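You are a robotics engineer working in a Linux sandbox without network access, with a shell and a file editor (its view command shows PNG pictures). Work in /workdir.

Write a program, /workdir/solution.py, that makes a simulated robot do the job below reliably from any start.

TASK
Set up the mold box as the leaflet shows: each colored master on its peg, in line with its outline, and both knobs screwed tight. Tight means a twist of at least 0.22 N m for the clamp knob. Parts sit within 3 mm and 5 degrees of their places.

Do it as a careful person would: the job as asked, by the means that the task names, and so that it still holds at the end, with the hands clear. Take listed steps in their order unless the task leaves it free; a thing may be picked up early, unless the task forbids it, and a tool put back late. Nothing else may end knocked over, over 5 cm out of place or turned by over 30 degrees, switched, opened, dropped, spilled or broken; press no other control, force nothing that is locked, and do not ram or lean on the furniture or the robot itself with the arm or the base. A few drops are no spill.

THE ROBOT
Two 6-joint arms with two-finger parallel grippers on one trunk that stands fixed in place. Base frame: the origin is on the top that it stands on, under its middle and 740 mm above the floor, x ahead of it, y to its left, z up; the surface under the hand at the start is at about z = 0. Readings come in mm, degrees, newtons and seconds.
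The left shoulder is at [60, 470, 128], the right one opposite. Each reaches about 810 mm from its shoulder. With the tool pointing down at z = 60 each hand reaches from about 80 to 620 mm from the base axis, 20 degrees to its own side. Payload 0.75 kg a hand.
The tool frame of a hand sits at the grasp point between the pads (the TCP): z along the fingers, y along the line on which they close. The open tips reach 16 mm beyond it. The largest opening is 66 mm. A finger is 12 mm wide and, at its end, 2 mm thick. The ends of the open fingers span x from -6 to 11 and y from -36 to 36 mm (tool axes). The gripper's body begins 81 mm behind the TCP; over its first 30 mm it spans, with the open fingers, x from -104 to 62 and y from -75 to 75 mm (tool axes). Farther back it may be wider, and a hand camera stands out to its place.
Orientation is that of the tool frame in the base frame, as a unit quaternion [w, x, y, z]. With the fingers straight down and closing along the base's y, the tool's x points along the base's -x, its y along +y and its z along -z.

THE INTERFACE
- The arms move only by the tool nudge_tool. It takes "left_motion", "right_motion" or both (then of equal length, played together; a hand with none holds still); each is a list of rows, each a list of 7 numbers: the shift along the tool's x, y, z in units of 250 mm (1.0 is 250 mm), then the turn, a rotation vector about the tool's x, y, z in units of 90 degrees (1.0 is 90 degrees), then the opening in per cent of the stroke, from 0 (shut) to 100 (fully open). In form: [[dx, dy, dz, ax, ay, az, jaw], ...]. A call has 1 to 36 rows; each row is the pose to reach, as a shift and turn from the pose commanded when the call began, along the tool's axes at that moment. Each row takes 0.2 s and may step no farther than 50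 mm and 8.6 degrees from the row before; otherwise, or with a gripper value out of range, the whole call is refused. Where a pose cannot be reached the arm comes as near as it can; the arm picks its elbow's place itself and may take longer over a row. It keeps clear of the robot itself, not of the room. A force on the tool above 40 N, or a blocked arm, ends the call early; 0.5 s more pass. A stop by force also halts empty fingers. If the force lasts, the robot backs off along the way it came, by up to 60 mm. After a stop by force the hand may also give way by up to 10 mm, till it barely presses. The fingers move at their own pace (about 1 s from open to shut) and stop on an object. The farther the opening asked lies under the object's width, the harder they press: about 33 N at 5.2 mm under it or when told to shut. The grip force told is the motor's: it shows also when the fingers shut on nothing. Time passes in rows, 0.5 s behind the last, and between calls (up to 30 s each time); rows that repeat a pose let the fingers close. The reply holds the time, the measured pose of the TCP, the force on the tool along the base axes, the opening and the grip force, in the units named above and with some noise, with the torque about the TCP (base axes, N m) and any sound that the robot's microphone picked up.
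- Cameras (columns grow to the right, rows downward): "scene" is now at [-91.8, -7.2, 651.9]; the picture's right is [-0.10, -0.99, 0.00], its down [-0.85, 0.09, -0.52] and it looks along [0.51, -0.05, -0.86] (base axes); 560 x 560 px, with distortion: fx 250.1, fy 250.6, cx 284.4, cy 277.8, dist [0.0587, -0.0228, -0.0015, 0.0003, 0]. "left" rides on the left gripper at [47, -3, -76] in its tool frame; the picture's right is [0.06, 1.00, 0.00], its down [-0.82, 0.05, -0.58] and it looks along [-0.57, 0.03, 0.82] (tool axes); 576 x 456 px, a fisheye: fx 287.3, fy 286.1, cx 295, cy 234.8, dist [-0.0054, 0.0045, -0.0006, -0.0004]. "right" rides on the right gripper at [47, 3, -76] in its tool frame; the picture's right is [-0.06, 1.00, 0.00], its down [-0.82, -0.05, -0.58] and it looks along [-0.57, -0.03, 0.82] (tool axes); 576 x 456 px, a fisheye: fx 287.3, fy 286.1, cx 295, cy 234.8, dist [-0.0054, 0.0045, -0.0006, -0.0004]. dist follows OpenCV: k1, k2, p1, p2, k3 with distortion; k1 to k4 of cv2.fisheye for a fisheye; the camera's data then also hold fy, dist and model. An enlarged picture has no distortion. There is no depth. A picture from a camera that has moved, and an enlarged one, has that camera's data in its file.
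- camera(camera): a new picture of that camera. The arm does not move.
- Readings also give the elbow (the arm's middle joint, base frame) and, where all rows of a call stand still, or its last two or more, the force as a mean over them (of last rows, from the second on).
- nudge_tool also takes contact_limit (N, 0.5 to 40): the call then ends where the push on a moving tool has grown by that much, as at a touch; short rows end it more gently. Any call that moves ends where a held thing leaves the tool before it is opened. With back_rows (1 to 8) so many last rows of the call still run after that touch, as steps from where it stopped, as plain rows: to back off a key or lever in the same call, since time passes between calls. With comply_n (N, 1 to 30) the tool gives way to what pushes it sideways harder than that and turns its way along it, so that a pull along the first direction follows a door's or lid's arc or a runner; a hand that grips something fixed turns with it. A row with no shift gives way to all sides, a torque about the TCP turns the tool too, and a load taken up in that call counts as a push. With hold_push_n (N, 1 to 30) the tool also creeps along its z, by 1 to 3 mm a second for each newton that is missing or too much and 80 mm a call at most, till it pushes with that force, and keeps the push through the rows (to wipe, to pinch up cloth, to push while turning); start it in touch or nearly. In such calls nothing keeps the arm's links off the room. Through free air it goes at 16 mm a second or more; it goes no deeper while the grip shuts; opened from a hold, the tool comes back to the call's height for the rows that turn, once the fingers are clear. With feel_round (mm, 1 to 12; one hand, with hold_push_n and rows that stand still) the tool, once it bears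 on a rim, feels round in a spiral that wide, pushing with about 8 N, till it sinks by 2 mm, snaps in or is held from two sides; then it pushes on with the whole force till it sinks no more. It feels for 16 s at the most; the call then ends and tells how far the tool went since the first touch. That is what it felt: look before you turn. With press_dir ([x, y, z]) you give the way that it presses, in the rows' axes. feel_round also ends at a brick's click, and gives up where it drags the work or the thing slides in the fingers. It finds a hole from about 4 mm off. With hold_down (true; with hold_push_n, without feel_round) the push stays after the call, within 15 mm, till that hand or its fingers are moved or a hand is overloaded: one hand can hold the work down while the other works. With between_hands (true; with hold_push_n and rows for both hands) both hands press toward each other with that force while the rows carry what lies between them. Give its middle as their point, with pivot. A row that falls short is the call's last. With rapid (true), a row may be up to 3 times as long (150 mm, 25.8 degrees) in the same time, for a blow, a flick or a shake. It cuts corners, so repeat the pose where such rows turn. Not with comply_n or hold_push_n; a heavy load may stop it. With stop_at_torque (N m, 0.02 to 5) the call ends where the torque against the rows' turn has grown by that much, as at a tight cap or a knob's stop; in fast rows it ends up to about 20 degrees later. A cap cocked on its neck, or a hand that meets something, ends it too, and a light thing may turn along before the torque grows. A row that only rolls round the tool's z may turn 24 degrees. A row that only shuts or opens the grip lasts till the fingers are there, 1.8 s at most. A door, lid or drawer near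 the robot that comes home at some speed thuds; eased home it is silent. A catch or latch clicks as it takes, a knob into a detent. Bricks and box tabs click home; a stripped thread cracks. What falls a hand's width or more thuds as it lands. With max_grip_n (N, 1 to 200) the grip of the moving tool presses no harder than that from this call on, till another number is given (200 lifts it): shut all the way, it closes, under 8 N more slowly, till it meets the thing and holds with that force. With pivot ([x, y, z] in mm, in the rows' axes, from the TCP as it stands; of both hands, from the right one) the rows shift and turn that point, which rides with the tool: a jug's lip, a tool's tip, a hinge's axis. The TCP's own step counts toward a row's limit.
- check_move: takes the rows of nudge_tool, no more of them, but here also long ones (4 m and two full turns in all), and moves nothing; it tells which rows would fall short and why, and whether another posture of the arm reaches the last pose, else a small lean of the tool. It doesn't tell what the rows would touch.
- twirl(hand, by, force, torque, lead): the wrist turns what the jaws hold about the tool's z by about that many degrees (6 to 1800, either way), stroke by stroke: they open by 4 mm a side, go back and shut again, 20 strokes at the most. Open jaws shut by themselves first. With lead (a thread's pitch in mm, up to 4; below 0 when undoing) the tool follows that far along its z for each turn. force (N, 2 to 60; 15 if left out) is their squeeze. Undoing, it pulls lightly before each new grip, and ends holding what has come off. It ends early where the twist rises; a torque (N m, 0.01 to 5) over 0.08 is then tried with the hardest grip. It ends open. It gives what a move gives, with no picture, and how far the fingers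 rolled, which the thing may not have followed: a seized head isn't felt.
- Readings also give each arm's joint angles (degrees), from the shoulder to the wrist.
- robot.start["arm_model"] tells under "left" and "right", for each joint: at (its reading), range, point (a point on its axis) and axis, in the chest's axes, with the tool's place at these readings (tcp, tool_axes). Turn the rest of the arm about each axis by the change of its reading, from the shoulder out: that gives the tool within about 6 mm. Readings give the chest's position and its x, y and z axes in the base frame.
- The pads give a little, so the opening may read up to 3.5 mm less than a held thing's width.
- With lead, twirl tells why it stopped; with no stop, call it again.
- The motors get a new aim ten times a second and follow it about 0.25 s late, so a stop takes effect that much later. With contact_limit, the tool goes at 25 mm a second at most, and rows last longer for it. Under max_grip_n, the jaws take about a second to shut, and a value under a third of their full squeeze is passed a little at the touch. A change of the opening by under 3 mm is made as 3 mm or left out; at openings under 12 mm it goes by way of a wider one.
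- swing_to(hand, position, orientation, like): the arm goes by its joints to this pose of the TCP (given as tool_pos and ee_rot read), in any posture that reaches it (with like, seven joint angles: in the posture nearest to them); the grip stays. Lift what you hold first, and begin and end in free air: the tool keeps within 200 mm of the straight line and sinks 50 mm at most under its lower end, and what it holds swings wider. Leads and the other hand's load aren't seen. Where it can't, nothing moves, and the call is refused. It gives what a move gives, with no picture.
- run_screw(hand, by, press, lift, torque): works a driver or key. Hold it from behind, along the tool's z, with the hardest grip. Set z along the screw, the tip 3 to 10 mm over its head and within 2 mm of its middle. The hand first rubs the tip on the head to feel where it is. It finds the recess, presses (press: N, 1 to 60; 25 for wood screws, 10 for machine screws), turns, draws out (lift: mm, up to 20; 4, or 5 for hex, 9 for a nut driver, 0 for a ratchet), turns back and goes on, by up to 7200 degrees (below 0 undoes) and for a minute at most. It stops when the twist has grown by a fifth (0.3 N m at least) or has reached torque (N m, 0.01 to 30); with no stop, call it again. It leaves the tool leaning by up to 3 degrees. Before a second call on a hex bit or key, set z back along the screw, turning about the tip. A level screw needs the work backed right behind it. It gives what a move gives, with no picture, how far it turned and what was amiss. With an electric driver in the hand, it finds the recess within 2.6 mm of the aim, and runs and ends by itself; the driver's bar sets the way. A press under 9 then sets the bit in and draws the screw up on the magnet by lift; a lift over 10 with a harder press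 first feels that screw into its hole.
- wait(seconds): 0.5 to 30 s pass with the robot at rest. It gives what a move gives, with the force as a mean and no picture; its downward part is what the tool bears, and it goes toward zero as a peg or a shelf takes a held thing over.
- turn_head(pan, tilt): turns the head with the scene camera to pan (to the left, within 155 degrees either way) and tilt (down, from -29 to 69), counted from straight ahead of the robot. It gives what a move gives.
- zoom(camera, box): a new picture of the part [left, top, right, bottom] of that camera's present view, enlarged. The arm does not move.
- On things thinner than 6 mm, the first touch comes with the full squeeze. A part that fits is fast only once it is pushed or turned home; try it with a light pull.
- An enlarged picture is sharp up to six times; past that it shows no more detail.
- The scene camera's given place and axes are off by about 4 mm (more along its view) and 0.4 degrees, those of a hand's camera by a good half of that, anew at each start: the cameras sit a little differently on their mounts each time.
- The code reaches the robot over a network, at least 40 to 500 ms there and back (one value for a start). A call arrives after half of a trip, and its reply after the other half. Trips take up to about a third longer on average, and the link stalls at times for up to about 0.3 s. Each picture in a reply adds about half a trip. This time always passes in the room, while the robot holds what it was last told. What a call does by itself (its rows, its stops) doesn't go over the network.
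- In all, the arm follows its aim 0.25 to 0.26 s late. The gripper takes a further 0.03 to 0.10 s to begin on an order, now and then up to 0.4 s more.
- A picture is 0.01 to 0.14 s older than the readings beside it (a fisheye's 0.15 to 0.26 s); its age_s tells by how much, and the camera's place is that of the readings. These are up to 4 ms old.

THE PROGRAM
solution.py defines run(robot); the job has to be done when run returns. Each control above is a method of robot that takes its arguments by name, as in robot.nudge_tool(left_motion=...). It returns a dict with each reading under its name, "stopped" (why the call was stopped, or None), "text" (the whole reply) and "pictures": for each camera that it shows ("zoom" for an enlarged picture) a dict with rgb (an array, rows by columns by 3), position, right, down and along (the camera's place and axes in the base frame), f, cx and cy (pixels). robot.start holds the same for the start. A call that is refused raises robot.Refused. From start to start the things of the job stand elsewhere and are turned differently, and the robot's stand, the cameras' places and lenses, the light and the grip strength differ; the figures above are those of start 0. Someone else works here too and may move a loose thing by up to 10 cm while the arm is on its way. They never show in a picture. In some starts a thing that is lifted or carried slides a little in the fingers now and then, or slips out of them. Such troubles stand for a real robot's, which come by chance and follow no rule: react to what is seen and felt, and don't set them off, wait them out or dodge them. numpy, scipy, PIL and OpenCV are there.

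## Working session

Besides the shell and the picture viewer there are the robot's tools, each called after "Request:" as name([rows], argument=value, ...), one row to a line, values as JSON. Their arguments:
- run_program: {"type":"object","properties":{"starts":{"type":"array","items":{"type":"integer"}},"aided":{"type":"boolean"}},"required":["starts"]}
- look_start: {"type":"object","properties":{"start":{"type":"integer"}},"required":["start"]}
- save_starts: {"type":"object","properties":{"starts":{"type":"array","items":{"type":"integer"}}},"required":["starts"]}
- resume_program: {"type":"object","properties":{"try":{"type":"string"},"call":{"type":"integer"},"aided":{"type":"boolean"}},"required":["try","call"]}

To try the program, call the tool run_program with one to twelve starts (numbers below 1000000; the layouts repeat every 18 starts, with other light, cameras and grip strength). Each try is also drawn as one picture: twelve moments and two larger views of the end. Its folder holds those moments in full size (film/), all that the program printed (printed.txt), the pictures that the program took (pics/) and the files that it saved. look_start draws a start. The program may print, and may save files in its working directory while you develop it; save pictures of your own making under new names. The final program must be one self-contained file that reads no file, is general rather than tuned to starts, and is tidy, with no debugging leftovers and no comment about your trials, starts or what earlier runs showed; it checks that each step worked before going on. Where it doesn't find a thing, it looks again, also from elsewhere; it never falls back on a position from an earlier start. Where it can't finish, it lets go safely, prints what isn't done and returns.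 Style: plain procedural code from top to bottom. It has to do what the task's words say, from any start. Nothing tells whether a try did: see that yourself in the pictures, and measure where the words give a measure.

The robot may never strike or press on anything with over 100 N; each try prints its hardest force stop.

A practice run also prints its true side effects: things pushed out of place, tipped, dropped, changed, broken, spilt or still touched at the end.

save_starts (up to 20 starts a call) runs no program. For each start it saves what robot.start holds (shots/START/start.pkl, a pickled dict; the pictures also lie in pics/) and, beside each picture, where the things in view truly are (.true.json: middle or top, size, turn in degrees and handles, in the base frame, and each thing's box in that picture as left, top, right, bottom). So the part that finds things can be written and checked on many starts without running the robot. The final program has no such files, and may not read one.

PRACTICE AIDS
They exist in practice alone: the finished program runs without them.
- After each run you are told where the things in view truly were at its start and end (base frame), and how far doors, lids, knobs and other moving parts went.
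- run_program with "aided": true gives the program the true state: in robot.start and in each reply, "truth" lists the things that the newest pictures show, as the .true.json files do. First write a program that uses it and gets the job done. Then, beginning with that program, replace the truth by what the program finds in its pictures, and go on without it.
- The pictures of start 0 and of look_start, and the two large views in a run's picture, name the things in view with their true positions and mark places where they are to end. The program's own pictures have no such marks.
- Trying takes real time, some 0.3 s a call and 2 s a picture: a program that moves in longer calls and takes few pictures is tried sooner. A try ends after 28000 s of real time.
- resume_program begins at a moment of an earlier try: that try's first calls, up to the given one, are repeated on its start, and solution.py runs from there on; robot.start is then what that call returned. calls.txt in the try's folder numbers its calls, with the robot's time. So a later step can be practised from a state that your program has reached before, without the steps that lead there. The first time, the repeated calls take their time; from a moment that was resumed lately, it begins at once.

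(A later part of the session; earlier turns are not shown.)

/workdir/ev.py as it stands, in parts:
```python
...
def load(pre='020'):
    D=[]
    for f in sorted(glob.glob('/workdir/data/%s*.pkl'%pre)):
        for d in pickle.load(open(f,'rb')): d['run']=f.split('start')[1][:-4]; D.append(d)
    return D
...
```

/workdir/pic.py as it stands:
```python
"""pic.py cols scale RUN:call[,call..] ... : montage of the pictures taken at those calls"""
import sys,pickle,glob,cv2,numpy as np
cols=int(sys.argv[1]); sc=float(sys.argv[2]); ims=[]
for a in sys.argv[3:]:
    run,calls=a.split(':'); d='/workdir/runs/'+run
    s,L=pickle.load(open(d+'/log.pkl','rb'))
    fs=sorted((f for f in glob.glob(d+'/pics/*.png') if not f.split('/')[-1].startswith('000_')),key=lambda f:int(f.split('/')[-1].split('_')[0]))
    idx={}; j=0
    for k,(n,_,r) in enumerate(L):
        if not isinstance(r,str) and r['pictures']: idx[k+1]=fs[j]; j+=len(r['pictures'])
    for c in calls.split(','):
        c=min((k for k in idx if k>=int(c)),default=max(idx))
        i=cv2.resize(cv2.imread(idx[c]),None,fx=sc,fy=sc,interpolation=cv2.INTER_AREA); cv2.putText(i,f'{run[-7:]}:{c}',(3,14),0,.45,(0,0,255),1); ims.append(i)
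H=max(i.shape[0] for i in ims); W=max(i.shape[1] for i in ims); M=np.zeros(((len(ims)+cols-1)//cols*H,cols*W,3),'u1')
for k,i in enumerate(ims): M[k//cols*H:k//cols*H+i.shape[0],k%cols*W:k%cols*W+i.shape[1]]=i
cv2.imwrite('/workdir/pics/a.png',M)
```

```bash
cd /workdir && cat src/e_look.py; cat summ.py tr.sh
```

```text
# ---------------------------------------------------------------- finding things

def add_thing(name, kind, at):
    """slot: a wall's pose in the rack; trail: places where it may have fallen; misses: grips that failed in a row."""
    things[name] = {"kind": kind, "at": at, "seated": False, "doubtful": False, "slot": None, "trail": [], "tries": 0, "misses": 0}


def bodies_but(*names):
    return [(BODIES[thing["kind"]], thing["at"]) for name, thing in things.items()
            if name not in names and thing["at"] is not None]


def scene_view(point=None, radius=0.0):
    """The head camera's picture: all of it, or enlarged about a point."""
    if point is None:
        picture = job["overview"] = job["robot"].camera(camera="scene")["pictures"]["scene"]
    else:
        whole = dict(job["overview"], at=job["scene fix"] @ camera_pose(job["overview"]))
        size = min(whole["rgb"].shape[:2]) / 2
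        half = np.clip(radius * whole["f"] / moved(inv(whole["at"]), point)[2], size / 6, size - 1)
        x, y = np.clip(project(whole, point), half, 2 * size - half - 1)
        box = [int(round(v)) for v in (x - half, y - half, x + half, y + half)]
        picture = job["robot"].zoom(camera="scene", box=box)["pictures"]["zoom"]
    fingers = [(gripper_body(arm["width"], 4, housing=False), real(arm, arm["q"])) for arm in arms.values()]
    return make_view(picture, job["scene fix"] @ camera_pose(picture), fingers)


def hand_view(arm):
    picture = job["robot"].camera(camera=arm["hand"])["pictures"][arm["hand"]]
    exact = solve(arm, camera_pose(picture) @ inv(arm["mount"]), arm["q"])
    arm["q"] = arm["q"] if exact is None else exact
    view = make_view(picture, None)
    place_view(arm, view)
    return view


def place_view(arm, view):
    view["at"] = eye(arm, arm["q"], arm["error"])
    view["cover"] = [(gripper_body(each["width"], 2), real(each, each["q"])) for each in arms.values()]


def blobs(view, colour, size, height, count):
    """The places on the table where a patch of about this colour and size stands out, the clearest first."""
    cell = 3.0
    grid = np.stack(np.meshgrid(np.arange(-60, 690, cell), np.arange(-600, 600, cell), [height], indexing="ij"), -1)[:, :, 0]
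    pixels = project(view, grid)
    rows, columns = view["image"].shape[:2]
    shown = (pixels > 0).all(-1) & (pixels < (columns - 1, rows - 1)).all(-1)
    hiding = view["cover"] + [(BODIES[things[name]["kind"]], things[name]["at"]) for name in ("leaflet", "mast")]
    shown &= (cast(view["at"][:3, 3], grid.reshape(-1, 3), hiding)[0] > 1).reshape(shown.shape)
    seen = colours_at(view["image"], pixels) * job["white balance"].get(view.get("model"), 1.0)
    want = tone(np.array(COLOURS[colour]))
    off = tone(seen) - want
    unlike = np.sum(off[..., 1:] ** 2, -1) / (0.13 + 0.2 * length(want[1:])) ** 2
    unlike += (np.maximum(np.abs(off[..., 0] + 0.1) - 0.45, 0) / 0.25) ** 2
    like = (np.exp(-unlike / 2) * shown).astype(np.float32)
    score = cv2.GaussianBlur(like, (0, 0), size / cell) - 1.3 * cv2.GaussianBlur(like, (0, 0), 2.6 * size / cell)
    found = []
    while len(found) < count and score.max() > 0.15 / (1 + size / 10) ** 1.5:
        place = grid[np.unravel_index(score.argmax(), score.shape)]
        score[np.linalg.norm(grid - place, axis=-1) < 3 * size] = 0
        for _ in range(4):
            near = np.linalg.norm(grid - place, axis=-1) < 2.4 * size
            place = np.average(grid[near], axis=0, weights=like[near] ** 2 + 1e-9)
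        found.append(place * (1, 1, 0))
    return found


def painted(view, body, T):
    """Whether a master shows its colour inside its outline too, as the printed one does not."""
    ends, paint = corners(body), tone(body["solids"][0][1])[1:]
    inside = colours_at(view["image"], project(view, moved(T, (ends + ends.mean(0)) / 2))[None])[0]
    return not body["shiny"] or tone(np.median(inside, axis=0))[1:] @ paint > 0.4 * paint @ paint


def ranking(view, body, guesses, others, search, turns):
    """Each guess shifted to where it matches the view best, with its score; the best first."""
    seen = [(edge_points(view, body, guess, others), guess) for guess in guesses]
    ranked = [best_shift(view, points, guess, search, turns) for points, guess in seen if len(points["edge"]) >= 12]
    return sorted(ranked, key=lambda entry: -entry[0])


def identify(view, body, guesses, others, search, turns, known):
    """Fits the body from the most promising of several guesses."""
    fits = [fit([view], body, T, known, others, reach=6, search=6, turns=(-3.2, -1.6, 0, 1.6, 3.2))
            for _, T in ranking(view, body, guesses, others, search, turns)[:4]]
    fits = [found for found in fits if painted(view, body, found["at"])]
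    return max(fits, key=lambda found: found["share"], default={"share": 0.0, "number": 0})


def all_round(place, period, heights=(0,), step=24.0):
    return [flat(place[0], place[1], z, yaw) for z in heights
            for yaw in np.linspace(0, period, int(np.ceil(period / step)), endpoint=False)]


def find_plate():
    """Finds the base plate, and sets the head camera right by it: the plate lies level on the table."""
    view = scene_view()
    guesses = [flat(x, y, 0, yaw) for x in (200, 330) for y in (-70, 70) for yaw in (-90, 90)]
    found = identify(view, BODIES["plate"], guesses, [], 70, (-10, -5, 0, 5, 10), belief((40, 40, 0.3), (0.1, 0.1, 10)))
    if found["share"] < 0.4:
        return False
    table = colours_at(view["image"], project(view, moved(found["at"], at_height(ring(175, 200), 0)))[None])[0]
    job["white balance"] = {view.get("model"): COLOURS["table"] / np.median(table, axis=0)}
    view = scene_view(found["at"][:3, 3], 150)
    found = identify(view, BODIES["plate"], [found["at"] @ flat(yaw=yaw) for yaw in (0, 180)], [], 10, (-2, 0, 2),
                     belief(12, 1))
    if found["share"] < 0.5:
        return False
    found = fit([view], BODIES["plate"], found["at"], belief(12, 0.5))
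    camera, middle = view["at"][:3, 3], found["at"][:3, 3]
    middle = middle + (camera - middle) * (middle[2] - PLATE_LEVEL) / (middle[2] - camera[2])
    add_thing("plate", "plate", flat(*middle, yaw_of(found["at"])))
    job["scene fix"] = things["plate"]["at"] @ inv(found["at"])
    return True


def find_leaflet(view):
    guesses = [flat(500, y, 0, -90) for y in (-130, 0, 130)]
    found = identify(view, BODIES["leaflet"], guesses, [], 90, np.arange(-20, 21, 4), belief((30, 30, 0.3), (0.1, 0.1, 10)))
    add_thing("leaflet", "leaflet", found["at"] if found["share"] > 0.3 else None)
    return found["share"] > 0.3


def find_rack(view):
    """Finds the rack by the walls that still stand in it."""
    walls = {name: thing["slot"] for name, thing in things.items() if thing["slot"] is not None}
    body = joined([(BODIES["rack"], np.eye(4))] + [(BODIES[things[name]["kind"]], T) for name, T in walls.items()])
    others = bodies_but("rack", *walls)
    for place in blobs(view, "short wall", 50, 30, 2):
        found = identify(scene_view(place, 190), body, all_round(place, 360, step=15), others, 60, (-5, 0, 5),
                         belief((20, 20, 2), (0.3, 0.3, 10)))
        if found["share"] > 0.4:
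            things["rack"]["at"] = found["at"]
            for name, T in walls.items():
                things[name]["at"] = found["at"] @ T
            return True
    return False


def find_part(name, view):
    """Finds an upright master, knob or frame anywhere in the head camera's view."""
    kind, others = things[name]["kind"], bodies_but(name)
    size, heights = (55, (14, 0)) if kind == "frame" else (10, (0,))
    taken = [thing["at"][:2, 3] for other, thing in things.items()
             if other != name and thing["kind"] == kind and thing["at"] is not None]
    for place in blobs(view, kind, size, 14, 6 if kind == "knob" else 3):
        if any(length(place[:2] - spot) < 25 for spot in taken):
            continue
        found = identify(scene_view(place, 3 * size), STANDING[kind], all_round(place, 360 / SYMMETRY[kind], heights),
                         others, 5 + size * 0.6, (-8, 0, 8), belief((10, 10, 2), (0.3, 0.3, 15)))
        if found["share"] > 0.4 and found["number"] > 15:
            things[name]["at"] = found["at"]
            return True
    return False


def without_twins(view, name):
    """The view with the other things of this one's kind painted over."""
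    image = view["image"].copy()
    for other, thing in things.items():
        if other != name and thing["kind"] == things[name]["kind"] and thing["at"] is not None:
            shape = cv2.convexHull(project(view, moved(thing["at"], skin(BODIES[thing["kind"]]))).astype(np.int32))
            cv2.fillConvexPoly(image, shape, COLOURS["table"])
            cv2.polylines(image, [shape], True, COLOURS["table"], 7)
    return dict(view, image=image)


def ways_to_lie(kind):
    """How a thing may come to rest, and the turns about the upright in which to try each."""
    if kind in OUTLINES:
        sides = [tipped(90) @ flat(yaw=spin) for spin in range(0, 360 // SYMMETRY[kind], 30)]
        return [tipped(0), tipped(180)] + sides, np.arange(0, 360, 15)
    return [tipped(roll) for roll in ((0, -15, 15) if kind == "frame" else np.arange(0, 360, 22.5))], np.arange(0, 180, 7.5)


def shows_underside(view, kind, at):
    """Whether a master's dark hole, or a knob's bright hub, shows on the face that is up at this pose."""
    radii = (6.5, 12.5) if kind == "knob" else (9.0, 3.5)
    rings = [moved(at, at_height(ring(radius, 16), 18 * (at[2, 2] > 0))) for radius in radii]
    bright, dark = tone(colours_at(view["image"], project(view, np.array(rings))))[..., 0]
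    return np.median(bright) - np.percentile(dark, 25) > 0.25


def find_tumbled(name, views, place):
    """Finds a thing that lies in any way near the place; gives the best fit, or None."""
    kind, others, plain = things[name]["kind"], bodies_but(name), without_twins(views[0], name)
    body, points, (lies, turns) = BODIES[kind], skin(BODIES[kind]), ways_to_lie(kind)
    ranked, fits = [], []
    for lie in lies:
        guesses = [place @ flat(yaw=yaw) @ lie @ flat(*-points.mean(0)) for yaw in turns]
        guesses = [raised(T, 5 - moved(T, points)[:, 2].min()) for T in guesses]
        ranked += ranking(plain, body, guesses, [], 55, (0,))[:3]
    solid = [(other, at) for other, at in others if any(other is BODIES[each] for each in (kind, "plate", "leaflet"))]
    for _, T in sorted(ranked, key=lambda entry: -entry[0])[:24]:
        T = fit(views, body, T, belief(10, 10), others, reach=12)["at"]
        found = fit(views, body, T, belief(6, 6), others, reach=8)
        T, ends = found["at"], moved(found["at"], points)
        if kind in OUTLINES and abs(T[2, 2]) > 0.9 and any(shows_underside(view, kind, T) for view in views) != (T[2, 2] < 0):
            continue
        if min(ends[:, 2].min(), *(distance(other, at, ends) for other, at in solid)) > -5:
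            fits.append(found)
    fits = [found for found in fits if found["share"] > 0.45 and found["number"] > 30]
    return max(fits, key=lambda found: found["share"] * found["number"], default=None)


def place_under(kind, at):
    """The place on the table under the middle of a thing at this pose."""
    return flat(*moved(at, corners(BODIES[kind]).mean(0))[:2], 0, yaw_of(at))


def sight_racked(views):
    """Takes the poses of the walls in the rack from these views, where they show well."""
    for name, thing in things.items():
        if thing["slot"] is not None and thing["at"] is not None:
            found = fit(views, BODIES[thing["kind"]], thing["at"], belief((6, 6, 2), 2), bodies_but(name), search=8)
            if found["share"] > 0.5 and found["number"] > 60:
                thing["at"] = found["at"]


def sight_plate(arm, view, search=0):
    """Sets the arm's model right by the plate in the hand camera's view."""
    plate, error, q = things["plate"]["at"], arm["error"], arm["q"]
    arm["fix"] = np.eye(4)
    place_view(arm, view)
    steps = np.sqrt(np.diag(arm["doubt"])) * 0.1
    slopes = np.stack([gap(plate, view["at"] @ inv(eye(arm, q, error + step)) @ plate) for step in np.diag(steps)], 1) / steps
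    expected = slopes @ arm["doubt"] @ slopes.T + np.linalg.inv(belief(1.0, 0.25))
    known = np.linalg.inv(expected)
    riding = [name for name, thing in things.items() if thing["seated"]]
    body = joined([(BODIES[things[name]["kind"]], inv(plate) @ things[name]["at"]) for name in ["plate"] + riding])
    body["edges"], body["inks"] = BODIES["plate"]["edges"], BODIES["plate"]["inks"]
    others = bodies_but("plate", arm["load"], *riding)
    if arm["load"]:
        others.append((BODIES[things[arm["load"]]["kind"]], real(arm, q) @ arm["held"]))
    found = fit([view], body, plate, known, others, reach=14 if search else 9, search=search, turns=(-6, -3, 0, 3, 6))
    if search:
        found = fit([view], body, found["at"], known, others)
    if found["share"] < 0.4 or found["number"] < 50:
        return False
    gain = arm["doubt"] @ slopes.T @ known
    arm["error"] = error + gain @ gap(plate, found["at"])
    arm["doubt"] = 1.03 * (arm["doubt"] - gain @ (expected - np.linalg.inv(found["known"])) @ gain.T)
    arm["fix"] = plate @ inv(found["at"]) @ view["at"] @ inv(eye(arm, q, arm["error"]))
    place_view(arm, view)
    return True
"""summ.py PREFIX: one line of events per run"""
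import sys,glob,re
for d in sorted(glob.glob('/workdir/runs/'+sys.argv[1]+'*')):
    try: L=open(d+'/trace.txt').read().split('\n')
    except: continue
    out=[]; pushes=0
    for l in L:
        m=re.match(r'\[(\d+)\] +(\S+) (.*)',l)
        if not m: continue
        n,k,rest=m.groups(); T='True' in rest.split('(array')[0].split('array')[0][:40]
        if k=='pick':
            nm=rest.split("'")[1]; out.append(('|' if True else '')+nm[:2]+nm[-1]*nm[-1].isdigit()+('' if re.match(r"\('[^']*', (np\.)?True",rest) else '!pick@'+n))
        elif k=='push': pushes+=1
        elif k=='press_home': out.append('p%d'%pushes+('' if T else '!')); pushes=0
        elif k=='STOP': out.append('STOP@'+n+(':left' if 'left the tool' in rest else ':force' if 'force' in rest[:90] else ':torque' if 'torque' in rest[:90] else ':reach'))
        elif k=='set_down': out.append('down'+('' if T else '!'))
        elif k=='hand_over': out.append('HAND')
        elif k=='DROP': out.append('DROP')
        elif k=='MISSING' and 'None' not in rest: out.append('MISSING')
        elif k=='look_again': out.append('look'+('' if T else '!'))
        elif k=='check_seat' and not T: out.append('seat!@'+n)
        elif k in('start_thread','run_down') and not T: out.append(k+'!')
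        elif k=='tighten': out.append('t'+rest[1:4])
        elif k=='travel' and not T: out.append('travel!@'+n)
        elif k=='REFUSED': out.append('REFUSED@'+n)
        elif k=='find_part' and not T and out[-1:]!=['nf']: out.append('nf')
    print(d.split('start')[1],' '.join(out))
#!/bin/bash
# tr.sh RUN [grep -v pattern] [width]
cat /workdir/runs/$1/trace.txt | grep -v "travel (True\|settle (True\|sight_plate 0.[6-9]\|STATE\|put (\|identify${2:+\\|$2}" | sed 's/array//g; s/np\.//g; s/True_/T/g; s/False_/F/g; s/  */ /g; s/\[ /[/g; s/ \]/]/g; s/ ,/,/g' | cut -c1-${3:-110}
```

```bash
cd /workdir && python summ.py 030; ./tr.sh 030_start25 "" 150 | awk -F'[][]' '$2>=470 && $2<=530' | head -50
```

```text
20 |he p4 |dr DROP travel!@75 look |dr p2 |st!pick@113 look |st DROP travel!@126 look! MISSING
25 |he DROP travel!@48 look |he p2 |dr down |dr p2 |st p2 |he DROP travel!@152 look |he p2 |lo2 p3 |lo1 p2 |sh2 down |sh2 p5 |sh1 p5 |fr DROP travel!@319 look |fr p4 |kn1 DROP travel!@378 down! look |kn1 p2 |kn2 DROP travel!@439 look |kn2 |kn2 HAND down look |kn2!pick@496 look |kn2!pick@508 look |kn2!pick@520 look |kn2!pick@532 look |kn2!pick@544 look |kn2!pick@556 look |kn2!pick@568 look |kn2!pick@580 MISSING
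27 |he DROP travel!@47 look |he STOP@75:force travel!@75 |he HAND down look |he p2 |dr p2 |st DROP travel!@152 look |st p2 |he p2 |lo2 p2 |lo1 p2 |sh2 p5 |sh1 p7 |fr DROP travel!@339 look |fr p4 |kn2 DROP travel!@396 down! look! MISSING |kn1 DROP travel!@480 look |kn1 p3
30 |he DROP travel!@48 look |he p2 |dr DROP travel!@85 look |dr p2 |st p3 |he p4 |lo2 p2 |lo1 p6 |sh2 p5 |sh1 p5 |fr DROP travel!@279 look |fr p3 |kn1 DROP travel!@332 down! look |kn1 down |kn1 p2 |kn2 DROP travel!@407 look |kn2 p3
[472] fit#461 sight_thing 0.76 39 [-0.7 0.3 -3.1 4.2 -3.1 4.9]
[479] pick ('knob 2', True, ('right', 2.5, ([0., -3., 21.]), 'lean', 0, 18, ([133.9, 123.7, 80.9, -143.6])), 32.6) 
[479] hand_over ('', None) (4.3s)
[479] unload ('', None) (4.6s)
[481] fit#462 sight_load 0.53 24 [0.6 1.5 -0.1 -0.7 0.2 1.5]
[485] set_down ('', True) 
[485] stand_on_table ('', None) 
[485] unload ('', None) 
[489] find_tumbled (([120.2, -28.7, 0., 154.2]), ('0.78', 70, ([120.6, -31.1, -1., 153.9, 2.3, 2.5]))) (2.9s)
[493] find_tumbled (([120.4, -30.5, 0., 153.9]), ('0.80', 72, ([119.8, -31.2, -0.9, -50., -0.8, -3.1]))) (2.8s)
[493] find_fallen ('knob 2', True) (5.8s)
[493] look_again ('knob 2', True) (5.8s)
[496] fit#511 sight_thing 0.37 31 [1. 1.4 -2. 0. -0. 0.9]
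[496] pick ('knob 2', False, ('left', 0.2, ([-1., 3., 21.]), 'lean', 0, 18, ([280., 54.6, 71.6, -141.1])), 51.7) 
[501] find_tumbled (([120.2, -28.7, 0., 154.2]), ('0.79', 68, ([120.5, -31.4, -0.7, 153.8, 2.5, 3.]))) (2.8s)
[505] find_tumbled (([120.3, -30.7, 0., 153.8]), ('0.80', 75, ([120.1, -31.2, -0.9, 0.4, 0.1, -3.3]))) (2.7s)
[505] find_fallen ('knob 2', True) (5.7s)
[505] look_again ('knob 2', True) (5.7s)
[508] fit#560 sight_thing 0.18 15 [0.7 1.8 -0.9 0. -0. -0.2]
[508] pick ('knob 2', False, ('left', 0.2, ([-1., 3., 21.]), 'lean', 0, 18, ([280., 54.6, 71.6, -141.1])), 51.7) 
[513] find_tumbled (([120.2, -28.7, 0., 154.2]), ('0.77', 65, ([120.5, -31.2, -0.8, -52.3, -3.7, -1.2]))) (2.8s)
[517] find_tumbled (([120.2, -30.5, 0., -52.3]), ('0.85', 69, ([119.8, -30.7, -2.3, 0.4, 1.9, -1.8]))) (2.7s)
[517] find_fallen ('knob 2', True) (5.8s)
[517] look_again ('knob 2', True) (5.8s)
[520] fit#609 sight_thing 0.28 22 [1.1 -0.3 -2.9 -0.2 0. 0.3]
[520] pick ('knob 2', False, ('left', 0.2, ([-1., 3., 21.]), 'lean', 0, 18, ([280., 54.6, 71.6, -141.1])), 51.7) 
[525] find_tumbled (([120.2, -28.7, 0., 154.2]), ('0.79', 71, ([120., -31.5, -0.2, 103.1, 4.2, 1.1]))) (2.8s)
[529] find_tumbled (([120., -30.6, 0., 103.1]), ('0.80', 73, ([120.2, -31.4, -0.5, -52.4, -2.9, -1.8]))) (2.9s)
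[529] find_fallen ('knob 2', True) (5.9s)
[529] look_again ('knob 2', True) (5.9s)
```

```bash
cd /workdir && ./tr.sh 030_start20 "" 150 | awk -F'[][]' '$2>=120 && $2<=200' | head -50; echo; ./tr.sh 030_start27 "" 150 | awk -F'[][]' '$2>=60 && $2<=85' | head -30
```

```text
[123] pick ('star', True, ('left', 1.5, ([0., 3., 21.]), 'lean', 14, 18, ([304.4, 22.2, 18., -17.7])), 34.6) 
[126] DROP star 8 16 [334.1 28.2 81.] 0.0
[126] travel (False, 'left', ([308.4, 24.3, 67.1]), ([-25.7, -3.9, -13.9])) 
[126] stand_on_table ('', None) 
[127] unload ('', None) 
[130] fit#188 find_near_seat 1.00 69 [0.2 0.4 0.2 0.2 -0.3 -0.2]
[130] find_near_seat ('hexagon', True, T) 
[131] fit#189 find_near_seat 0.93 52 [0.1 0.2 -0.1 -0.2 0.6 1.2]
[131] find_near_seat ('drop', True, T) 
[131] review_seats ('', None) 
[135] find_tumbled (([329.5, 26.8, 0., -57.]), None) (5.2s)
[141] find_tumbled (([227.1, -334.1, 0., 0.]), None) (5.3s)
[145] find_tumbled (([148.7, -594., 0., 0.]), None) (5.2s)
[155] find_tumbled (([112., -176.2, 0., 0.]), None) (5.1s)
[163] find_tumbled (([247.2, -297.3, 0., 0.]), None) (4.9s)
[169] find_tumbled (([265.2, -592., 0., 0.]), None) (5.1s)
[174] find_fallen ('star', False) (34.4s)
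[174] look_again ('star', False) (34.4s)
[174] MISSING star

[60] fit#115 sight_thing 0.65 49 [0.3 0.3 1. 1. 1.8 -0.7]
[64] pick ('hexagon', True, ('right', 5.8, ([-9., 0., 0.]), 'lean', 140, 18, ([263.1, -387.8, 19., 140.])), 31.3) 
[64] stand_on_table ('', None) 
[64] handover_way ('left', 6.1, ([-6., 0., 19.]), 'lean', 14, 18, ([380., -9.3, 90.2, 90.])) 
[67] fit#116 sight_load 0.75 24 [-1.1 0.2 0.4 0.1 0.1 -0.]
[69] fit#117 sight_thing 0.97 37 [-1.7 -4.7 -0.9 2. -0.4 0.1]
[75] STOP nudge_tool stopped in row 3 (right hand): the force on the tool passed its limit at 40 N (the readings are from after the stop) (hand on the
[75] travel (False, 'right', ([300., -400., 240.]), ([-92.4, -373.5, 116.5])) 
[78] pick ('hexagon', True, ('left', 6.1, ([-6., 0., 19.]), 'lean', 14, 18, ([382.4, -12., 94.3, 90.7])), 31.3) 
[78] hand_over ('', None) (1.8s)
[78] unload ('', None) (2.0s)
[81] fit#118 sight_load 0.74 68 [-4.4 -2.3 -3.2 0.3 -0.6 0.2]
```

```bash
cd /workdir && python - <<'E'
import pickle
s,L=pickle.load(open('runs/030_start27/log.pkl','rb'))
for i in range(70,77):
    n,k,r=L[i]
    print(i+1,n,[ (a,len(b)) for a,b in k.items() if 'motion' in a], r['left_tool_pos'],r['right_tool_pos'],r['left_width'],r['right_width'],r['right_force'])
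print(L[74][2]['text'][:400])
E
python pic.py 3 0.8 030_start20:132,133,129; ls runs/030_start20 runs/030_start20/film | head -40
```

```text
71 nudge_tool [('left_motion', 13)] [383.9, -7.6, 113.7] [375.0, -19.3, 89.5] 50.3 31.3 [-0.5, -2.0, 0.6]
72 nudge_tool [('left_motion', 3)] [384.9, -6.5, 112.6] [376.0, -21.0, 87.9] 31.3 31.3 [0.8, -2.7, -1.6]
73 nudge_tool [('right_motion', 3)] [382.0, -8.3, 112.3] [379.1, -22.5, 87.9] 31.3 44.9 [1.3, -3.9, -2.3]
74 nudge_tool [('right_motion', 20)] [382.2, -11.7, 132.1] [380.0, -28.3, 110.6] 31.3 44.5 [20.4, 11.5, -28.9]
75 nudge_tool [('right_motion', 25)] [385.9, -11.4, 139.4] [383.1, -29.1, 115.0] 31.3 45.2 [3.7, 2.8, -0.1]
76 nudge_tool [('right_motion', 8)] [386.0, -11.3, 138.9] [384.7, -29.6, 245.1] 31.3 45.2 [0.6, 0.9, -3.2]
77 swing_to [] [385.8, -11.3, 138.4] [298.0, -403.6, 238.4] 31.3 45.2 [4.1, 1.0, 2.9]
clock: 188.3
left_tool_pos: [385.9, -11.4, 139.4]
left_ee_rot: [0.381, 0.606, 0.587, -0.378]
left_force: [1.5, -0.6, 2.5]
left_wrist_torque: [-0.06, 0.11, -0.02]
left_width: 31.3
left_grip_force: 25.9
left_joint angles: [42.5, 25.8, 0.0, 93.8, 84.0, 42.8, -108.5]
left_elbow: [195.8, 345.8, 372.0]
right_tool_pos: [383.1, -29.1, 115.0]
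right_ee_rot: [0.3, -0.612, 0.647, 0.343]
right_force: [3.7, 2.8
runs/030_start20:
calls.txt
film
film.png
log.pkl
pics
printed.txt
solution.py
state_drop.pkl
state_hexagon.pkl
trace.txt

runs/030_start20/film:
00_0s.png
01_19s.png
02_46s.png
03_81s.png
04_118s.png
05_156s.png
06_193s.png
07_244s.png
08_312s.png
09_378s.png
10_438s.png
11_524s.png
```

View /workdir/pics/a.png

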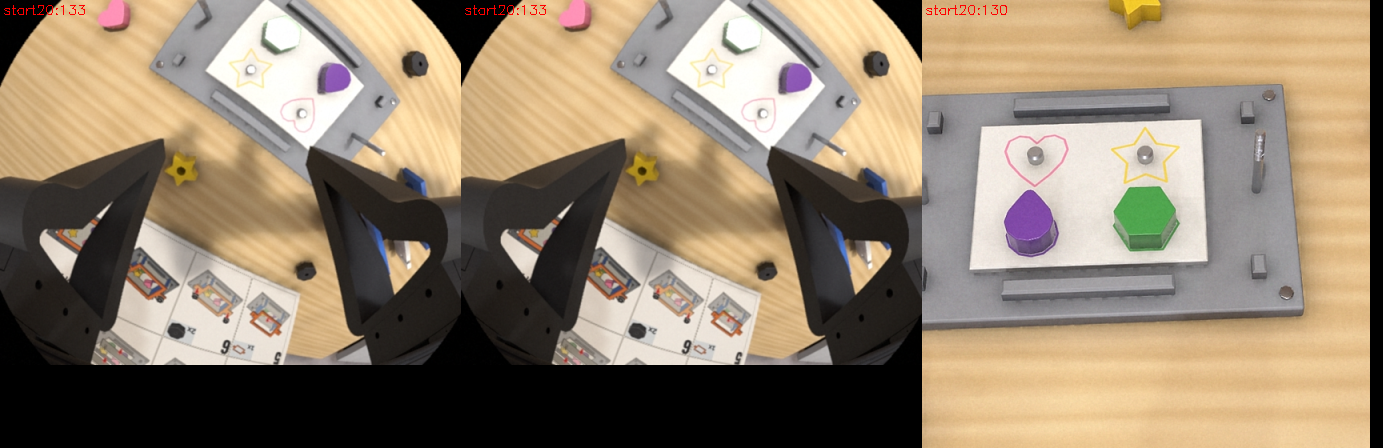

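```bash
cd /workdir && cat replay.py | head -70; python pic.py 3 0.8 030_start25:496,508,520
```

```text
"""python replay.py RUN [main.py]: runs the run's own solution (or the current source with that main) on the logged replies."""
import sys, pickle, glob, json, numpy as np, cv2
run_dir='/workdir/runs/'+sys.argv[1]
if len(sys.argv)>2 and sys.argv[2].endswith('.py'): code=''.join(open(f).read() for f in sorted(glob.glob('/workdir/src/[a-z]_*.py')))+open(sys.argv[2]).read()
else: code=open(run_dir+'/solution.py').read()
exec(code); REPLAY=True
class Done(BaseException): pass
class Replay:
    replay=True
    class Refused(Exception): pass
    def __init__(s,upto=10**9): s.start,s.log=pickle.load(open(run_dir+'/log.pkl','rb')); s.k=0; s.upto=upto; s.files=sorted((f for f in glob.glob(run_dir+'/pics/*.png') if not f.split('/')[-1].startswith('000_')),key=lambda f:int(f.split('/')[-1].split('_')[0])); s.f=0 if 'arm_model' in s.start and glob.glob(run_dir+'/pics/000_*') else len(s.start['pictures'])
    def __getattr__(s,name):
        def call(**k):
            if s.k>=min(len(s.log),s.upto): raise Done()
            n,a,r=s.log[s.k]
            if n!=name: print('diverged at',s.k,n,name); raise Done()
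            s.k+=1
            if isinstance(r,str): raise s.Refused(r)
            for p in r['pictures'].values(): p['rgb']=cv2.imread(s.files[s.f])[...,::-1].copy(); s.f+=1
            return r
        return call
save_state=lambda tag:None
def replay(upto=10**9):
    try: run(Replay(upto))
    except Done: pass
def overlay(view,body,T,others=(),scale=1):
    view=dict(view,image=view['rgb'].astype(np.float32))
    im=cv2.resize(view['rgb'],None,fx=scale,fy=scale,interpolation=cv2.INTER_CUBIC)
    pts=edge_points(view,body,T,list(others))
    if len(pts['edge']):
        place,like=find_edges(view,pts,3); ok=((like>.2)&(abs(place)<1.3)).any(1)
        for p,o in zip(pts['pixel'],ok): cv2.circle(im,tuple(np.round(((p+.5)*scale-.5)*16).astype(int)),18,(0,255,0) if o else (255,0,0),-1,cv2.LINE_AA,4)
    return im
def tile(ims,cols,out='/workdir/pics/a.png'):
    H=max(i.shape[0] for i in ims); W=max(i.shape[1] for i in ims); M=np.zeros(((len(ims)+cols-1)//cols*H,cols*W,3),'u1')
    for k,i in enumerate(ims): M[k//cols*H:k//cols*H+i.shape[0],k%cols*W:k%cols*W+i.shape[1]]=i
    cv2.imwrite(out,M[...,::-1])
def show(ids,cols=3,crop=None,scale=1):
    ims=[]
    for k in ids:
        n,caller,views,body,T,others,share,guess=FITS[k]
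        for v in views:
            im=overlay(v,body,T,others,scale)
            if crop:
                c=np.clip(project(v,moved(T,corners(body).mean(0)))*scale,crop,np.array(im.shape[1::-1])-crop).astype(int); im=im[c[1]-crop:c[1]+crop,c[0]-crop:c[0]+crop].copy()
            cv2.putText(im,'%d %s %.2f'%(k,caller,share),(3,14),0,.5,(255,0,255),1); ims.append(im)
    tile(ims,cols)
if __name__=='__main__':
    rest=[a for a in sys.argv[2:] if not a.endswith('.py')]
    exec(rest[0] if rest else 'replay(); print("\\n".join(TRACE))')
```

View /workdir/pics/a.png

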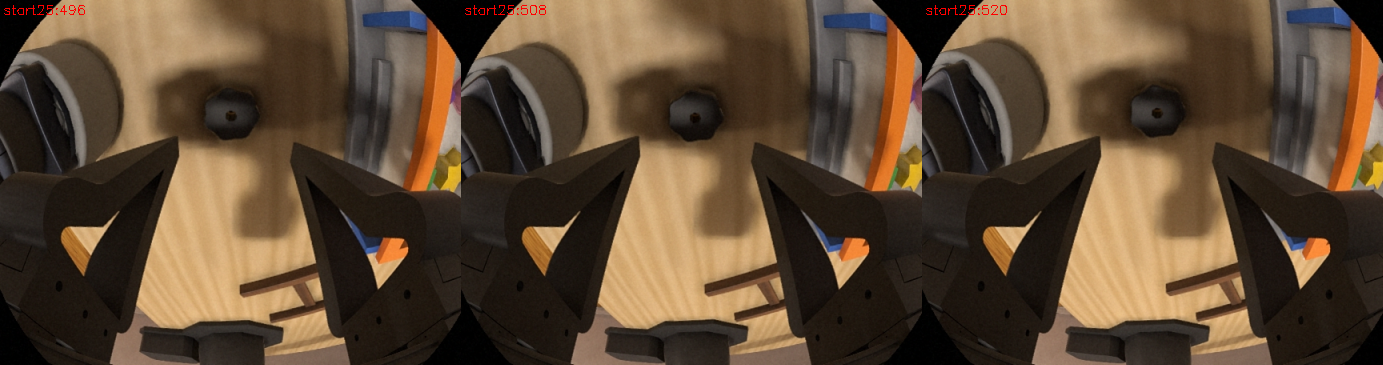

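```bash
cd /workdir && cat src/c_vision.py
```

```text
# ---------------------------------------------------------------- pictures and edge fitting

def tone(rgb):
    """Brightness and two hue values on a log scale, so that a shadow changes only the first."""
    return np.log(rgb + 6.0) @ np.array([[0.33, 0.33, 0.33], [0.71, -0.71, 0.0], [0.41, 0.41, -0.82]]).T


def camera_pose(picture):
    axes = np.c_[picture["right"], picture["down"], picture["along"]]
    return pose(Rotation.from_matrix(axes).as_matrix(), picture["position"])


def make_view(picture, at, cover=()):
    """A picture with its camera's pose; cover lists (body, pose) of what hides things in it alone."""
    return dict(picture, at=at, image=picture["rgb"].astype(np.float32), cover=list(cover))


def project(view, points):
    x, y, z = np.moveaxis(moved(inv(view["at"]), points), -1, 0)
    k = view.get("dist", np.zeros(5))
    if view.get("model") == "fisheye":
        r = np.hypot(x, y) + 1e-9
        a = np.arctan2(r, z)
        s = a * (1 + k[0] * a ** 2 + k[1] * a ** 4 + k[2] * a ** 6 + k[3] * a ** 8) / r
        x, y = x * s, y * s
    else:
        x, y = x / np.maximum(z, 1), y / np.maximum(z, 1)
        r2 = np.minimum(x * x + y * y, 3)
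        s = 1 + k[0] * r2 + k[1] * r2 ** 2 + k[4] * r2 ** 3
        x, y = (x * s + 2 * k[2] * x * y + k[3] * (r2 + 2 * x * x),
                y * s + k[2] * (r2 + 2 * y * y) + 2 * k[3] * x * y)
    return np.stack([view["f"] * x + view["cx"], view.get("fy", view["f"]) * y + view["cy"]], -1)


def cast(origin, targets, bodies):
    """For rays through the targets: how far along they first hit a body, the colour expected there, and which body."""
    rays = targets - origin
    reach, which = np.full(len(rays), np.inf), np.full(len(rays), -1)
    colour = np.tile(np.array(COLOURS["table"], float), (len(rays), 1))
    for number, (body, T) in enumerate(bodies):
        start, ways = moved(inv(T), origin), rays @ T[:3, :3]
        for planes, paint, _ in body["solids"]:
            slope = ways @ planes[:, :3].T
            t = -(planes[:, :3] @ start + planes[:, 3]) / np.where(np.abs(slope) < 1e-9, 1e-9, slope)
            entry = np.where(slope < 0, t, -np.inf)
            enter, leave = entry.max(1), np.where(slope >= 0, t, np.inf).min(1)
            hit = (enter < leave) & (enter > 0) & (enter < reach)
            face = planes[entry[hit].argmax(1), :3]
            light = 0.62 + 0.38 * np.clip(face @ T[2, :3], 0, 1)[:, None]
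            gloss = 0.7 * (1 + np.sum(face * unit(ways[hit]), 1))[:, None] ** 3
            colour[hit] = paint * light * (1 - gloss) + gloss * np.array([135, 128, 112])
            reach[hit], which[hit] = enter[hit], number
    return reach, colour, which


def edge_points(view, body, T, others):
    """Points on the body's edges that this view should show, with the colours on their two sides."""
    ends = np.array(body["edges"])
    seen = project(view, moved(T, ends))
    size = np.linalg.norm(seen[:, 1] - seen[:, 0], axis=1)
    count = np.where(size < 3, 0, np.clip(size // (3 if size.sum() < 700 else 5), 1, 60)).astype(int)
    edge = np.repeat(np.arange(len(ends)), count)
    part = (np.arange(len(edge)) - np.repeat(np.cumsum(count) - count, count) + 0.5) / count[edge]
    way = ends[edge, 1] - ends[edge, 0]
    local = ends[edge, 0] + way * part[:, None]
    point, way, eye = moved(T, local), unit(way @ T[:3, :3].T), view["at"][:3, 3]
    far = np.linalg.norm(point - eye, axis=1)
    aside = unit(np.cross(point - eye, way)) * (far / view["f"])[:, None]
    pixel = project(view, point)
    along = unit(project(view, point + 0.1 * way) - pixel)
    normal = np.c_[-along[:, 1], along[:, 0]]
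    aside /= np.sum((project(view, point + aside) - pixel) * normal, axis=1, keepdims=True) + 1e-9
    rows, columns = view["image"].shape[:2]
    keep = (pixel > 4).all(1) & (pixel < (columns - 5, rows - 5)).all(1)
    if view.get("model") == "fisheye":
        keep &= np.hypot(pixel[:, 0] - view["cx"], pixel[:, 1] - view["cy"]) < 0.52 * columns
    rays = np.concatenate([point + aside * k for k in (0, -1.0, -3.2, 1.0, 3.2)])
    reach, colour, which = cast(eye, rays, [(body, T)] + list(others) + view["cover"])
    colour, inner = colour.reshape(5, -1, 3), (which.reshape(5, -1)[1:] == 0).all(0) & body["shiny"]
    ink = np.array(body["inks"], float)[edge]
    printed = ~np.isnan(ink[:, 0])
    low, high = np.where(printed[:, None], ink, colour[1]), colour[3]
    with np.errstate(invalid="ignore"):
        keep &= (1 - reach[:len(edge)]) * far < 0.4
        keep &= (np.abs(colour[1] - colour[2]).max(1) < 12) & (np.abs(colour[3] - colour[4]).max(1) < 12)
        keep &= np.linalg.norm((tone(high) - tone(low)) * (0.8, 1, 1), axis=1) > 0.12
        keep &= np.abs(high - low).max(1) > 18
    found = dict(edge=edge, part=part, local=local, pixel=pixel, normal=normal, low=low, high=high, printed=printed,
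                 inner=inner)
    return {name: values[keep] for name, values in found.items()}


def colours_at(image, pixels):
    pixels = pixels.astype(np.float32)
    return cv2.remap(image, pixels[..., 0], pixels[..., 1], cv2.INTER_LINEAR, borderMode=cv2.BORDER_REPLICATE)


def likeness(points, low, high):
    """0 to 1: how well the colours seen on the two sides (points by trials) match the expected ones."""
    seen_low, seen_high = tone(low), tone(high)
    want_low, want_high = tone(points["low"])[:, None], tone(points["high"])[:, None]
    seen, want = seen_high - seen_low, want_high - want_low
    weights = np.ones(want.shape)
    weights[..., 0] = 0.8 / (1 + np.sum(want[..., 1:] ** 2, -1) / 0.3 ** 2)
    seen, want = seen * weights, want * weights
    seen[..., 0] *= np.where(points["inner"][:, None] & (seen[..., 0] * want[..., 0] < 0), -1, 1)
    strength = np.clip(np.sum(seen * want, -1) / np.sum(want * want, -1) / 0.4, 0, 1)
    agreement = np.clip(np.sum(unit(seen) * unit(want), -1), 0, 1) ** 2
    off = 0
    for seen, want in ((seen_low, want_low), (seen_high, want_high)):
        colourful = np.linalg.norm(want[..., 1:], axis=-1)
        off = off + np.sum((seen - want)[..., 1:] ** 2, -1) / (0.3 + 0.4 * colourful) ** 2
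        off = off + (np.maximum(np.abs(seen[..., 0] - want[..., 0] + 0.3) - 0.8, 0) / 0.3) ** 2
    return strength * agreement * np.exp(-off / 2)


def best_shift(view, points, T, reach, turns):
    """Slides and turns the body in the level plane, up to reach mm; gives the best match and its pose."""
    some = {name: values[::max(1, len(values) // 180)] for name, values in points.items()}
    image = cv2.GaussianBlur(view["image"], (0, 0), 1.3)
    point = moved(T, some["local"])
    middle, side = point.mean(0), 3.5 * some["normal"][:, None]
    step = max(2.8 * np.median(np.linalg.norm(point - view["at"][:3, 3], axis=1)) / view["f"], reach / 18)
    steps = np.arange(-np.ceil(reach / step), np.ceil(reach / step) + 1) * step
    shifts = np.stack(np.meshgrid(steps, steps, [0]), -1).reshape(-1, 3)
    printed, best = some["printed"][:, None, None], (-1, T)
    for angle in turns:
        spin = flat(*middle, angle) @ flat(*-middle)
        tried = project(view, moved(spin, point)[:, None] + shifts)
        before, on, after = (colours_at(image, tried + side * k) for k in (-1, 0, 1))
        score = likeness(some, np.where(printed, on, before), np.where(printed, (before + after) / 2, after)).mean(0)
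        score *= 1 - 0.05 * np.sum(shifts ** 2, 1) / reach ** 2
        if score.max() > best[0]:
            best = (score.max(), flat(*shifts[score.argmax()]) @ spin @ T)
    return best


def find_edges(view, points, reach):
    """Across each expected edge: the places of the edges in the picture, and how like the expected one each is."""
    t = np.arange(-reach - 4, reach + 5.0)
    normal = points["normal"][:, None]
    across = points["pixel"][:, None] + t[:, None] * normal
    along = normal[..., ::-1] * (1, -1)
    profile = sum(colours_at(view["image"], across + along * k) for k in (-1.3, 0, 1.3)) / 3
    sharp, soft = (gaussian_filter1d(profile, s, axis=1, mode="nearest") for s in (0.6, 1.2))
    printed = points["printed"][:, None, None]

    def by(values, k):
        return np.roll(values, -k, axis=1)

    low = np.where(printed, sharp, by(sharp, -2))
    high = np.where(printed, (by(sharp, -4) + by(sharp, 4)) / 2, by(sharp, 2))
    line = np.sum(((by(soft, -3) + by(soft, 3)) / 2 - soft) * unit(points["high"] - points["low"])[:, None], -1)
    answer = np.where(printed[..., 0], line, np.linalg.norm(by(sharp, 1) - by(sharp, -1), axis=-1))
    before, after = by(answer, -1), by(answer, 1)
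    peak = (answer > before) & (answer >= after) & (answer > 2) & (np.abs(t) <= reach)
    place = t + np.clip((after - before) / np.maximum(2 * (2 * answer - before - after), 1e-6), -0.5, 0.5)
    return place, np.where(peak, likeness(points, low, high), 0)


def edge_slopes(view, points, T):
    """How far each point lies across its edge from where it was expected, and how the pose changes that."""
    point = moved(T, points["local"])
    pixel = project(view, point)
    slope = np.stack([np.sum((project(view, point + d) - pixel) * points["normal"], 1) / 0.05
                      for d in np.eye(3) * 0.05], 1)
    return np.sum((pixel - points["pixel"]) * points["normal"], 1), np.c_[slope, np.cross(point - T[:3, 3], slope)]


def belief(shift, angle, axes=np.eye(4)):
    """Information matrix for a pose known to so many mm and degrees (one value, or one for each of the axes)."""
    both = np.kron(np.eye(2), axes[:3, :3])
    return both @ np.diag(1 / np.r_[np.ones(3) * shift, np.ones(3) * np.radians(angle)] ** 2) @ both.T


def fit(views, body, guess, known, others=(), reach=7, search=0, turns=(0,)):
    """Fits the body's pose to the edges in the views, from a guess with the information matrix known.

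    Gives the pose, the share and number of edge points found, the number expected, and the information."""
    T, number, expected, information = guess, 0, 0, known
    if search:
        points = edge_points(views[0], body, T, others)
        if len(points["edge"]) < 12:
            return {"at": T, "share": 0.0, "number": 0, "expected": 0, "known": known}
        T = best_shift(views[0], points, T, search, turns)[1]
    for span, widths in ((reach, np.geomspace(reach / 2, 1.2, 5)), (3, (1.5, 1.0, 0.8, 0.8))):
        seen = [(view, edge_points(view, body, T, others)) for view in views]
        seen = [(view, points, *find_edges(view, points, span)) for view, points in seen if len(points["edge"])]
        for width in widths:
            information, pull, number, expected = known.copy(), known @ gap(T, guess), 0, 0
            for view, points, place, like in seen:
                off, slopes = edge_slopes(view, points, T)
                miss = place - off[:, None]
                weight = like * np.exp(-(miss / width) ** 2 / 2)
                pick = np.arange(len(off)), weight.argmax(1)
                weighted = slopes.T * weight[pick] / max(width, 1.0) ** 2
                information += weighted @ slopes
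                pull += weighted @ miss[pick]
                number += int(np.sum((like[pick] > 0.2) & (np.abs(miss[pick]) < 1.3)))
                expected += len(off)
            T = stepped(T, np.linalg.solve(information, pull))
    return {"at": T, "share": number / max(expected, 1), "number": number, "expected": expected, "known": information}
```

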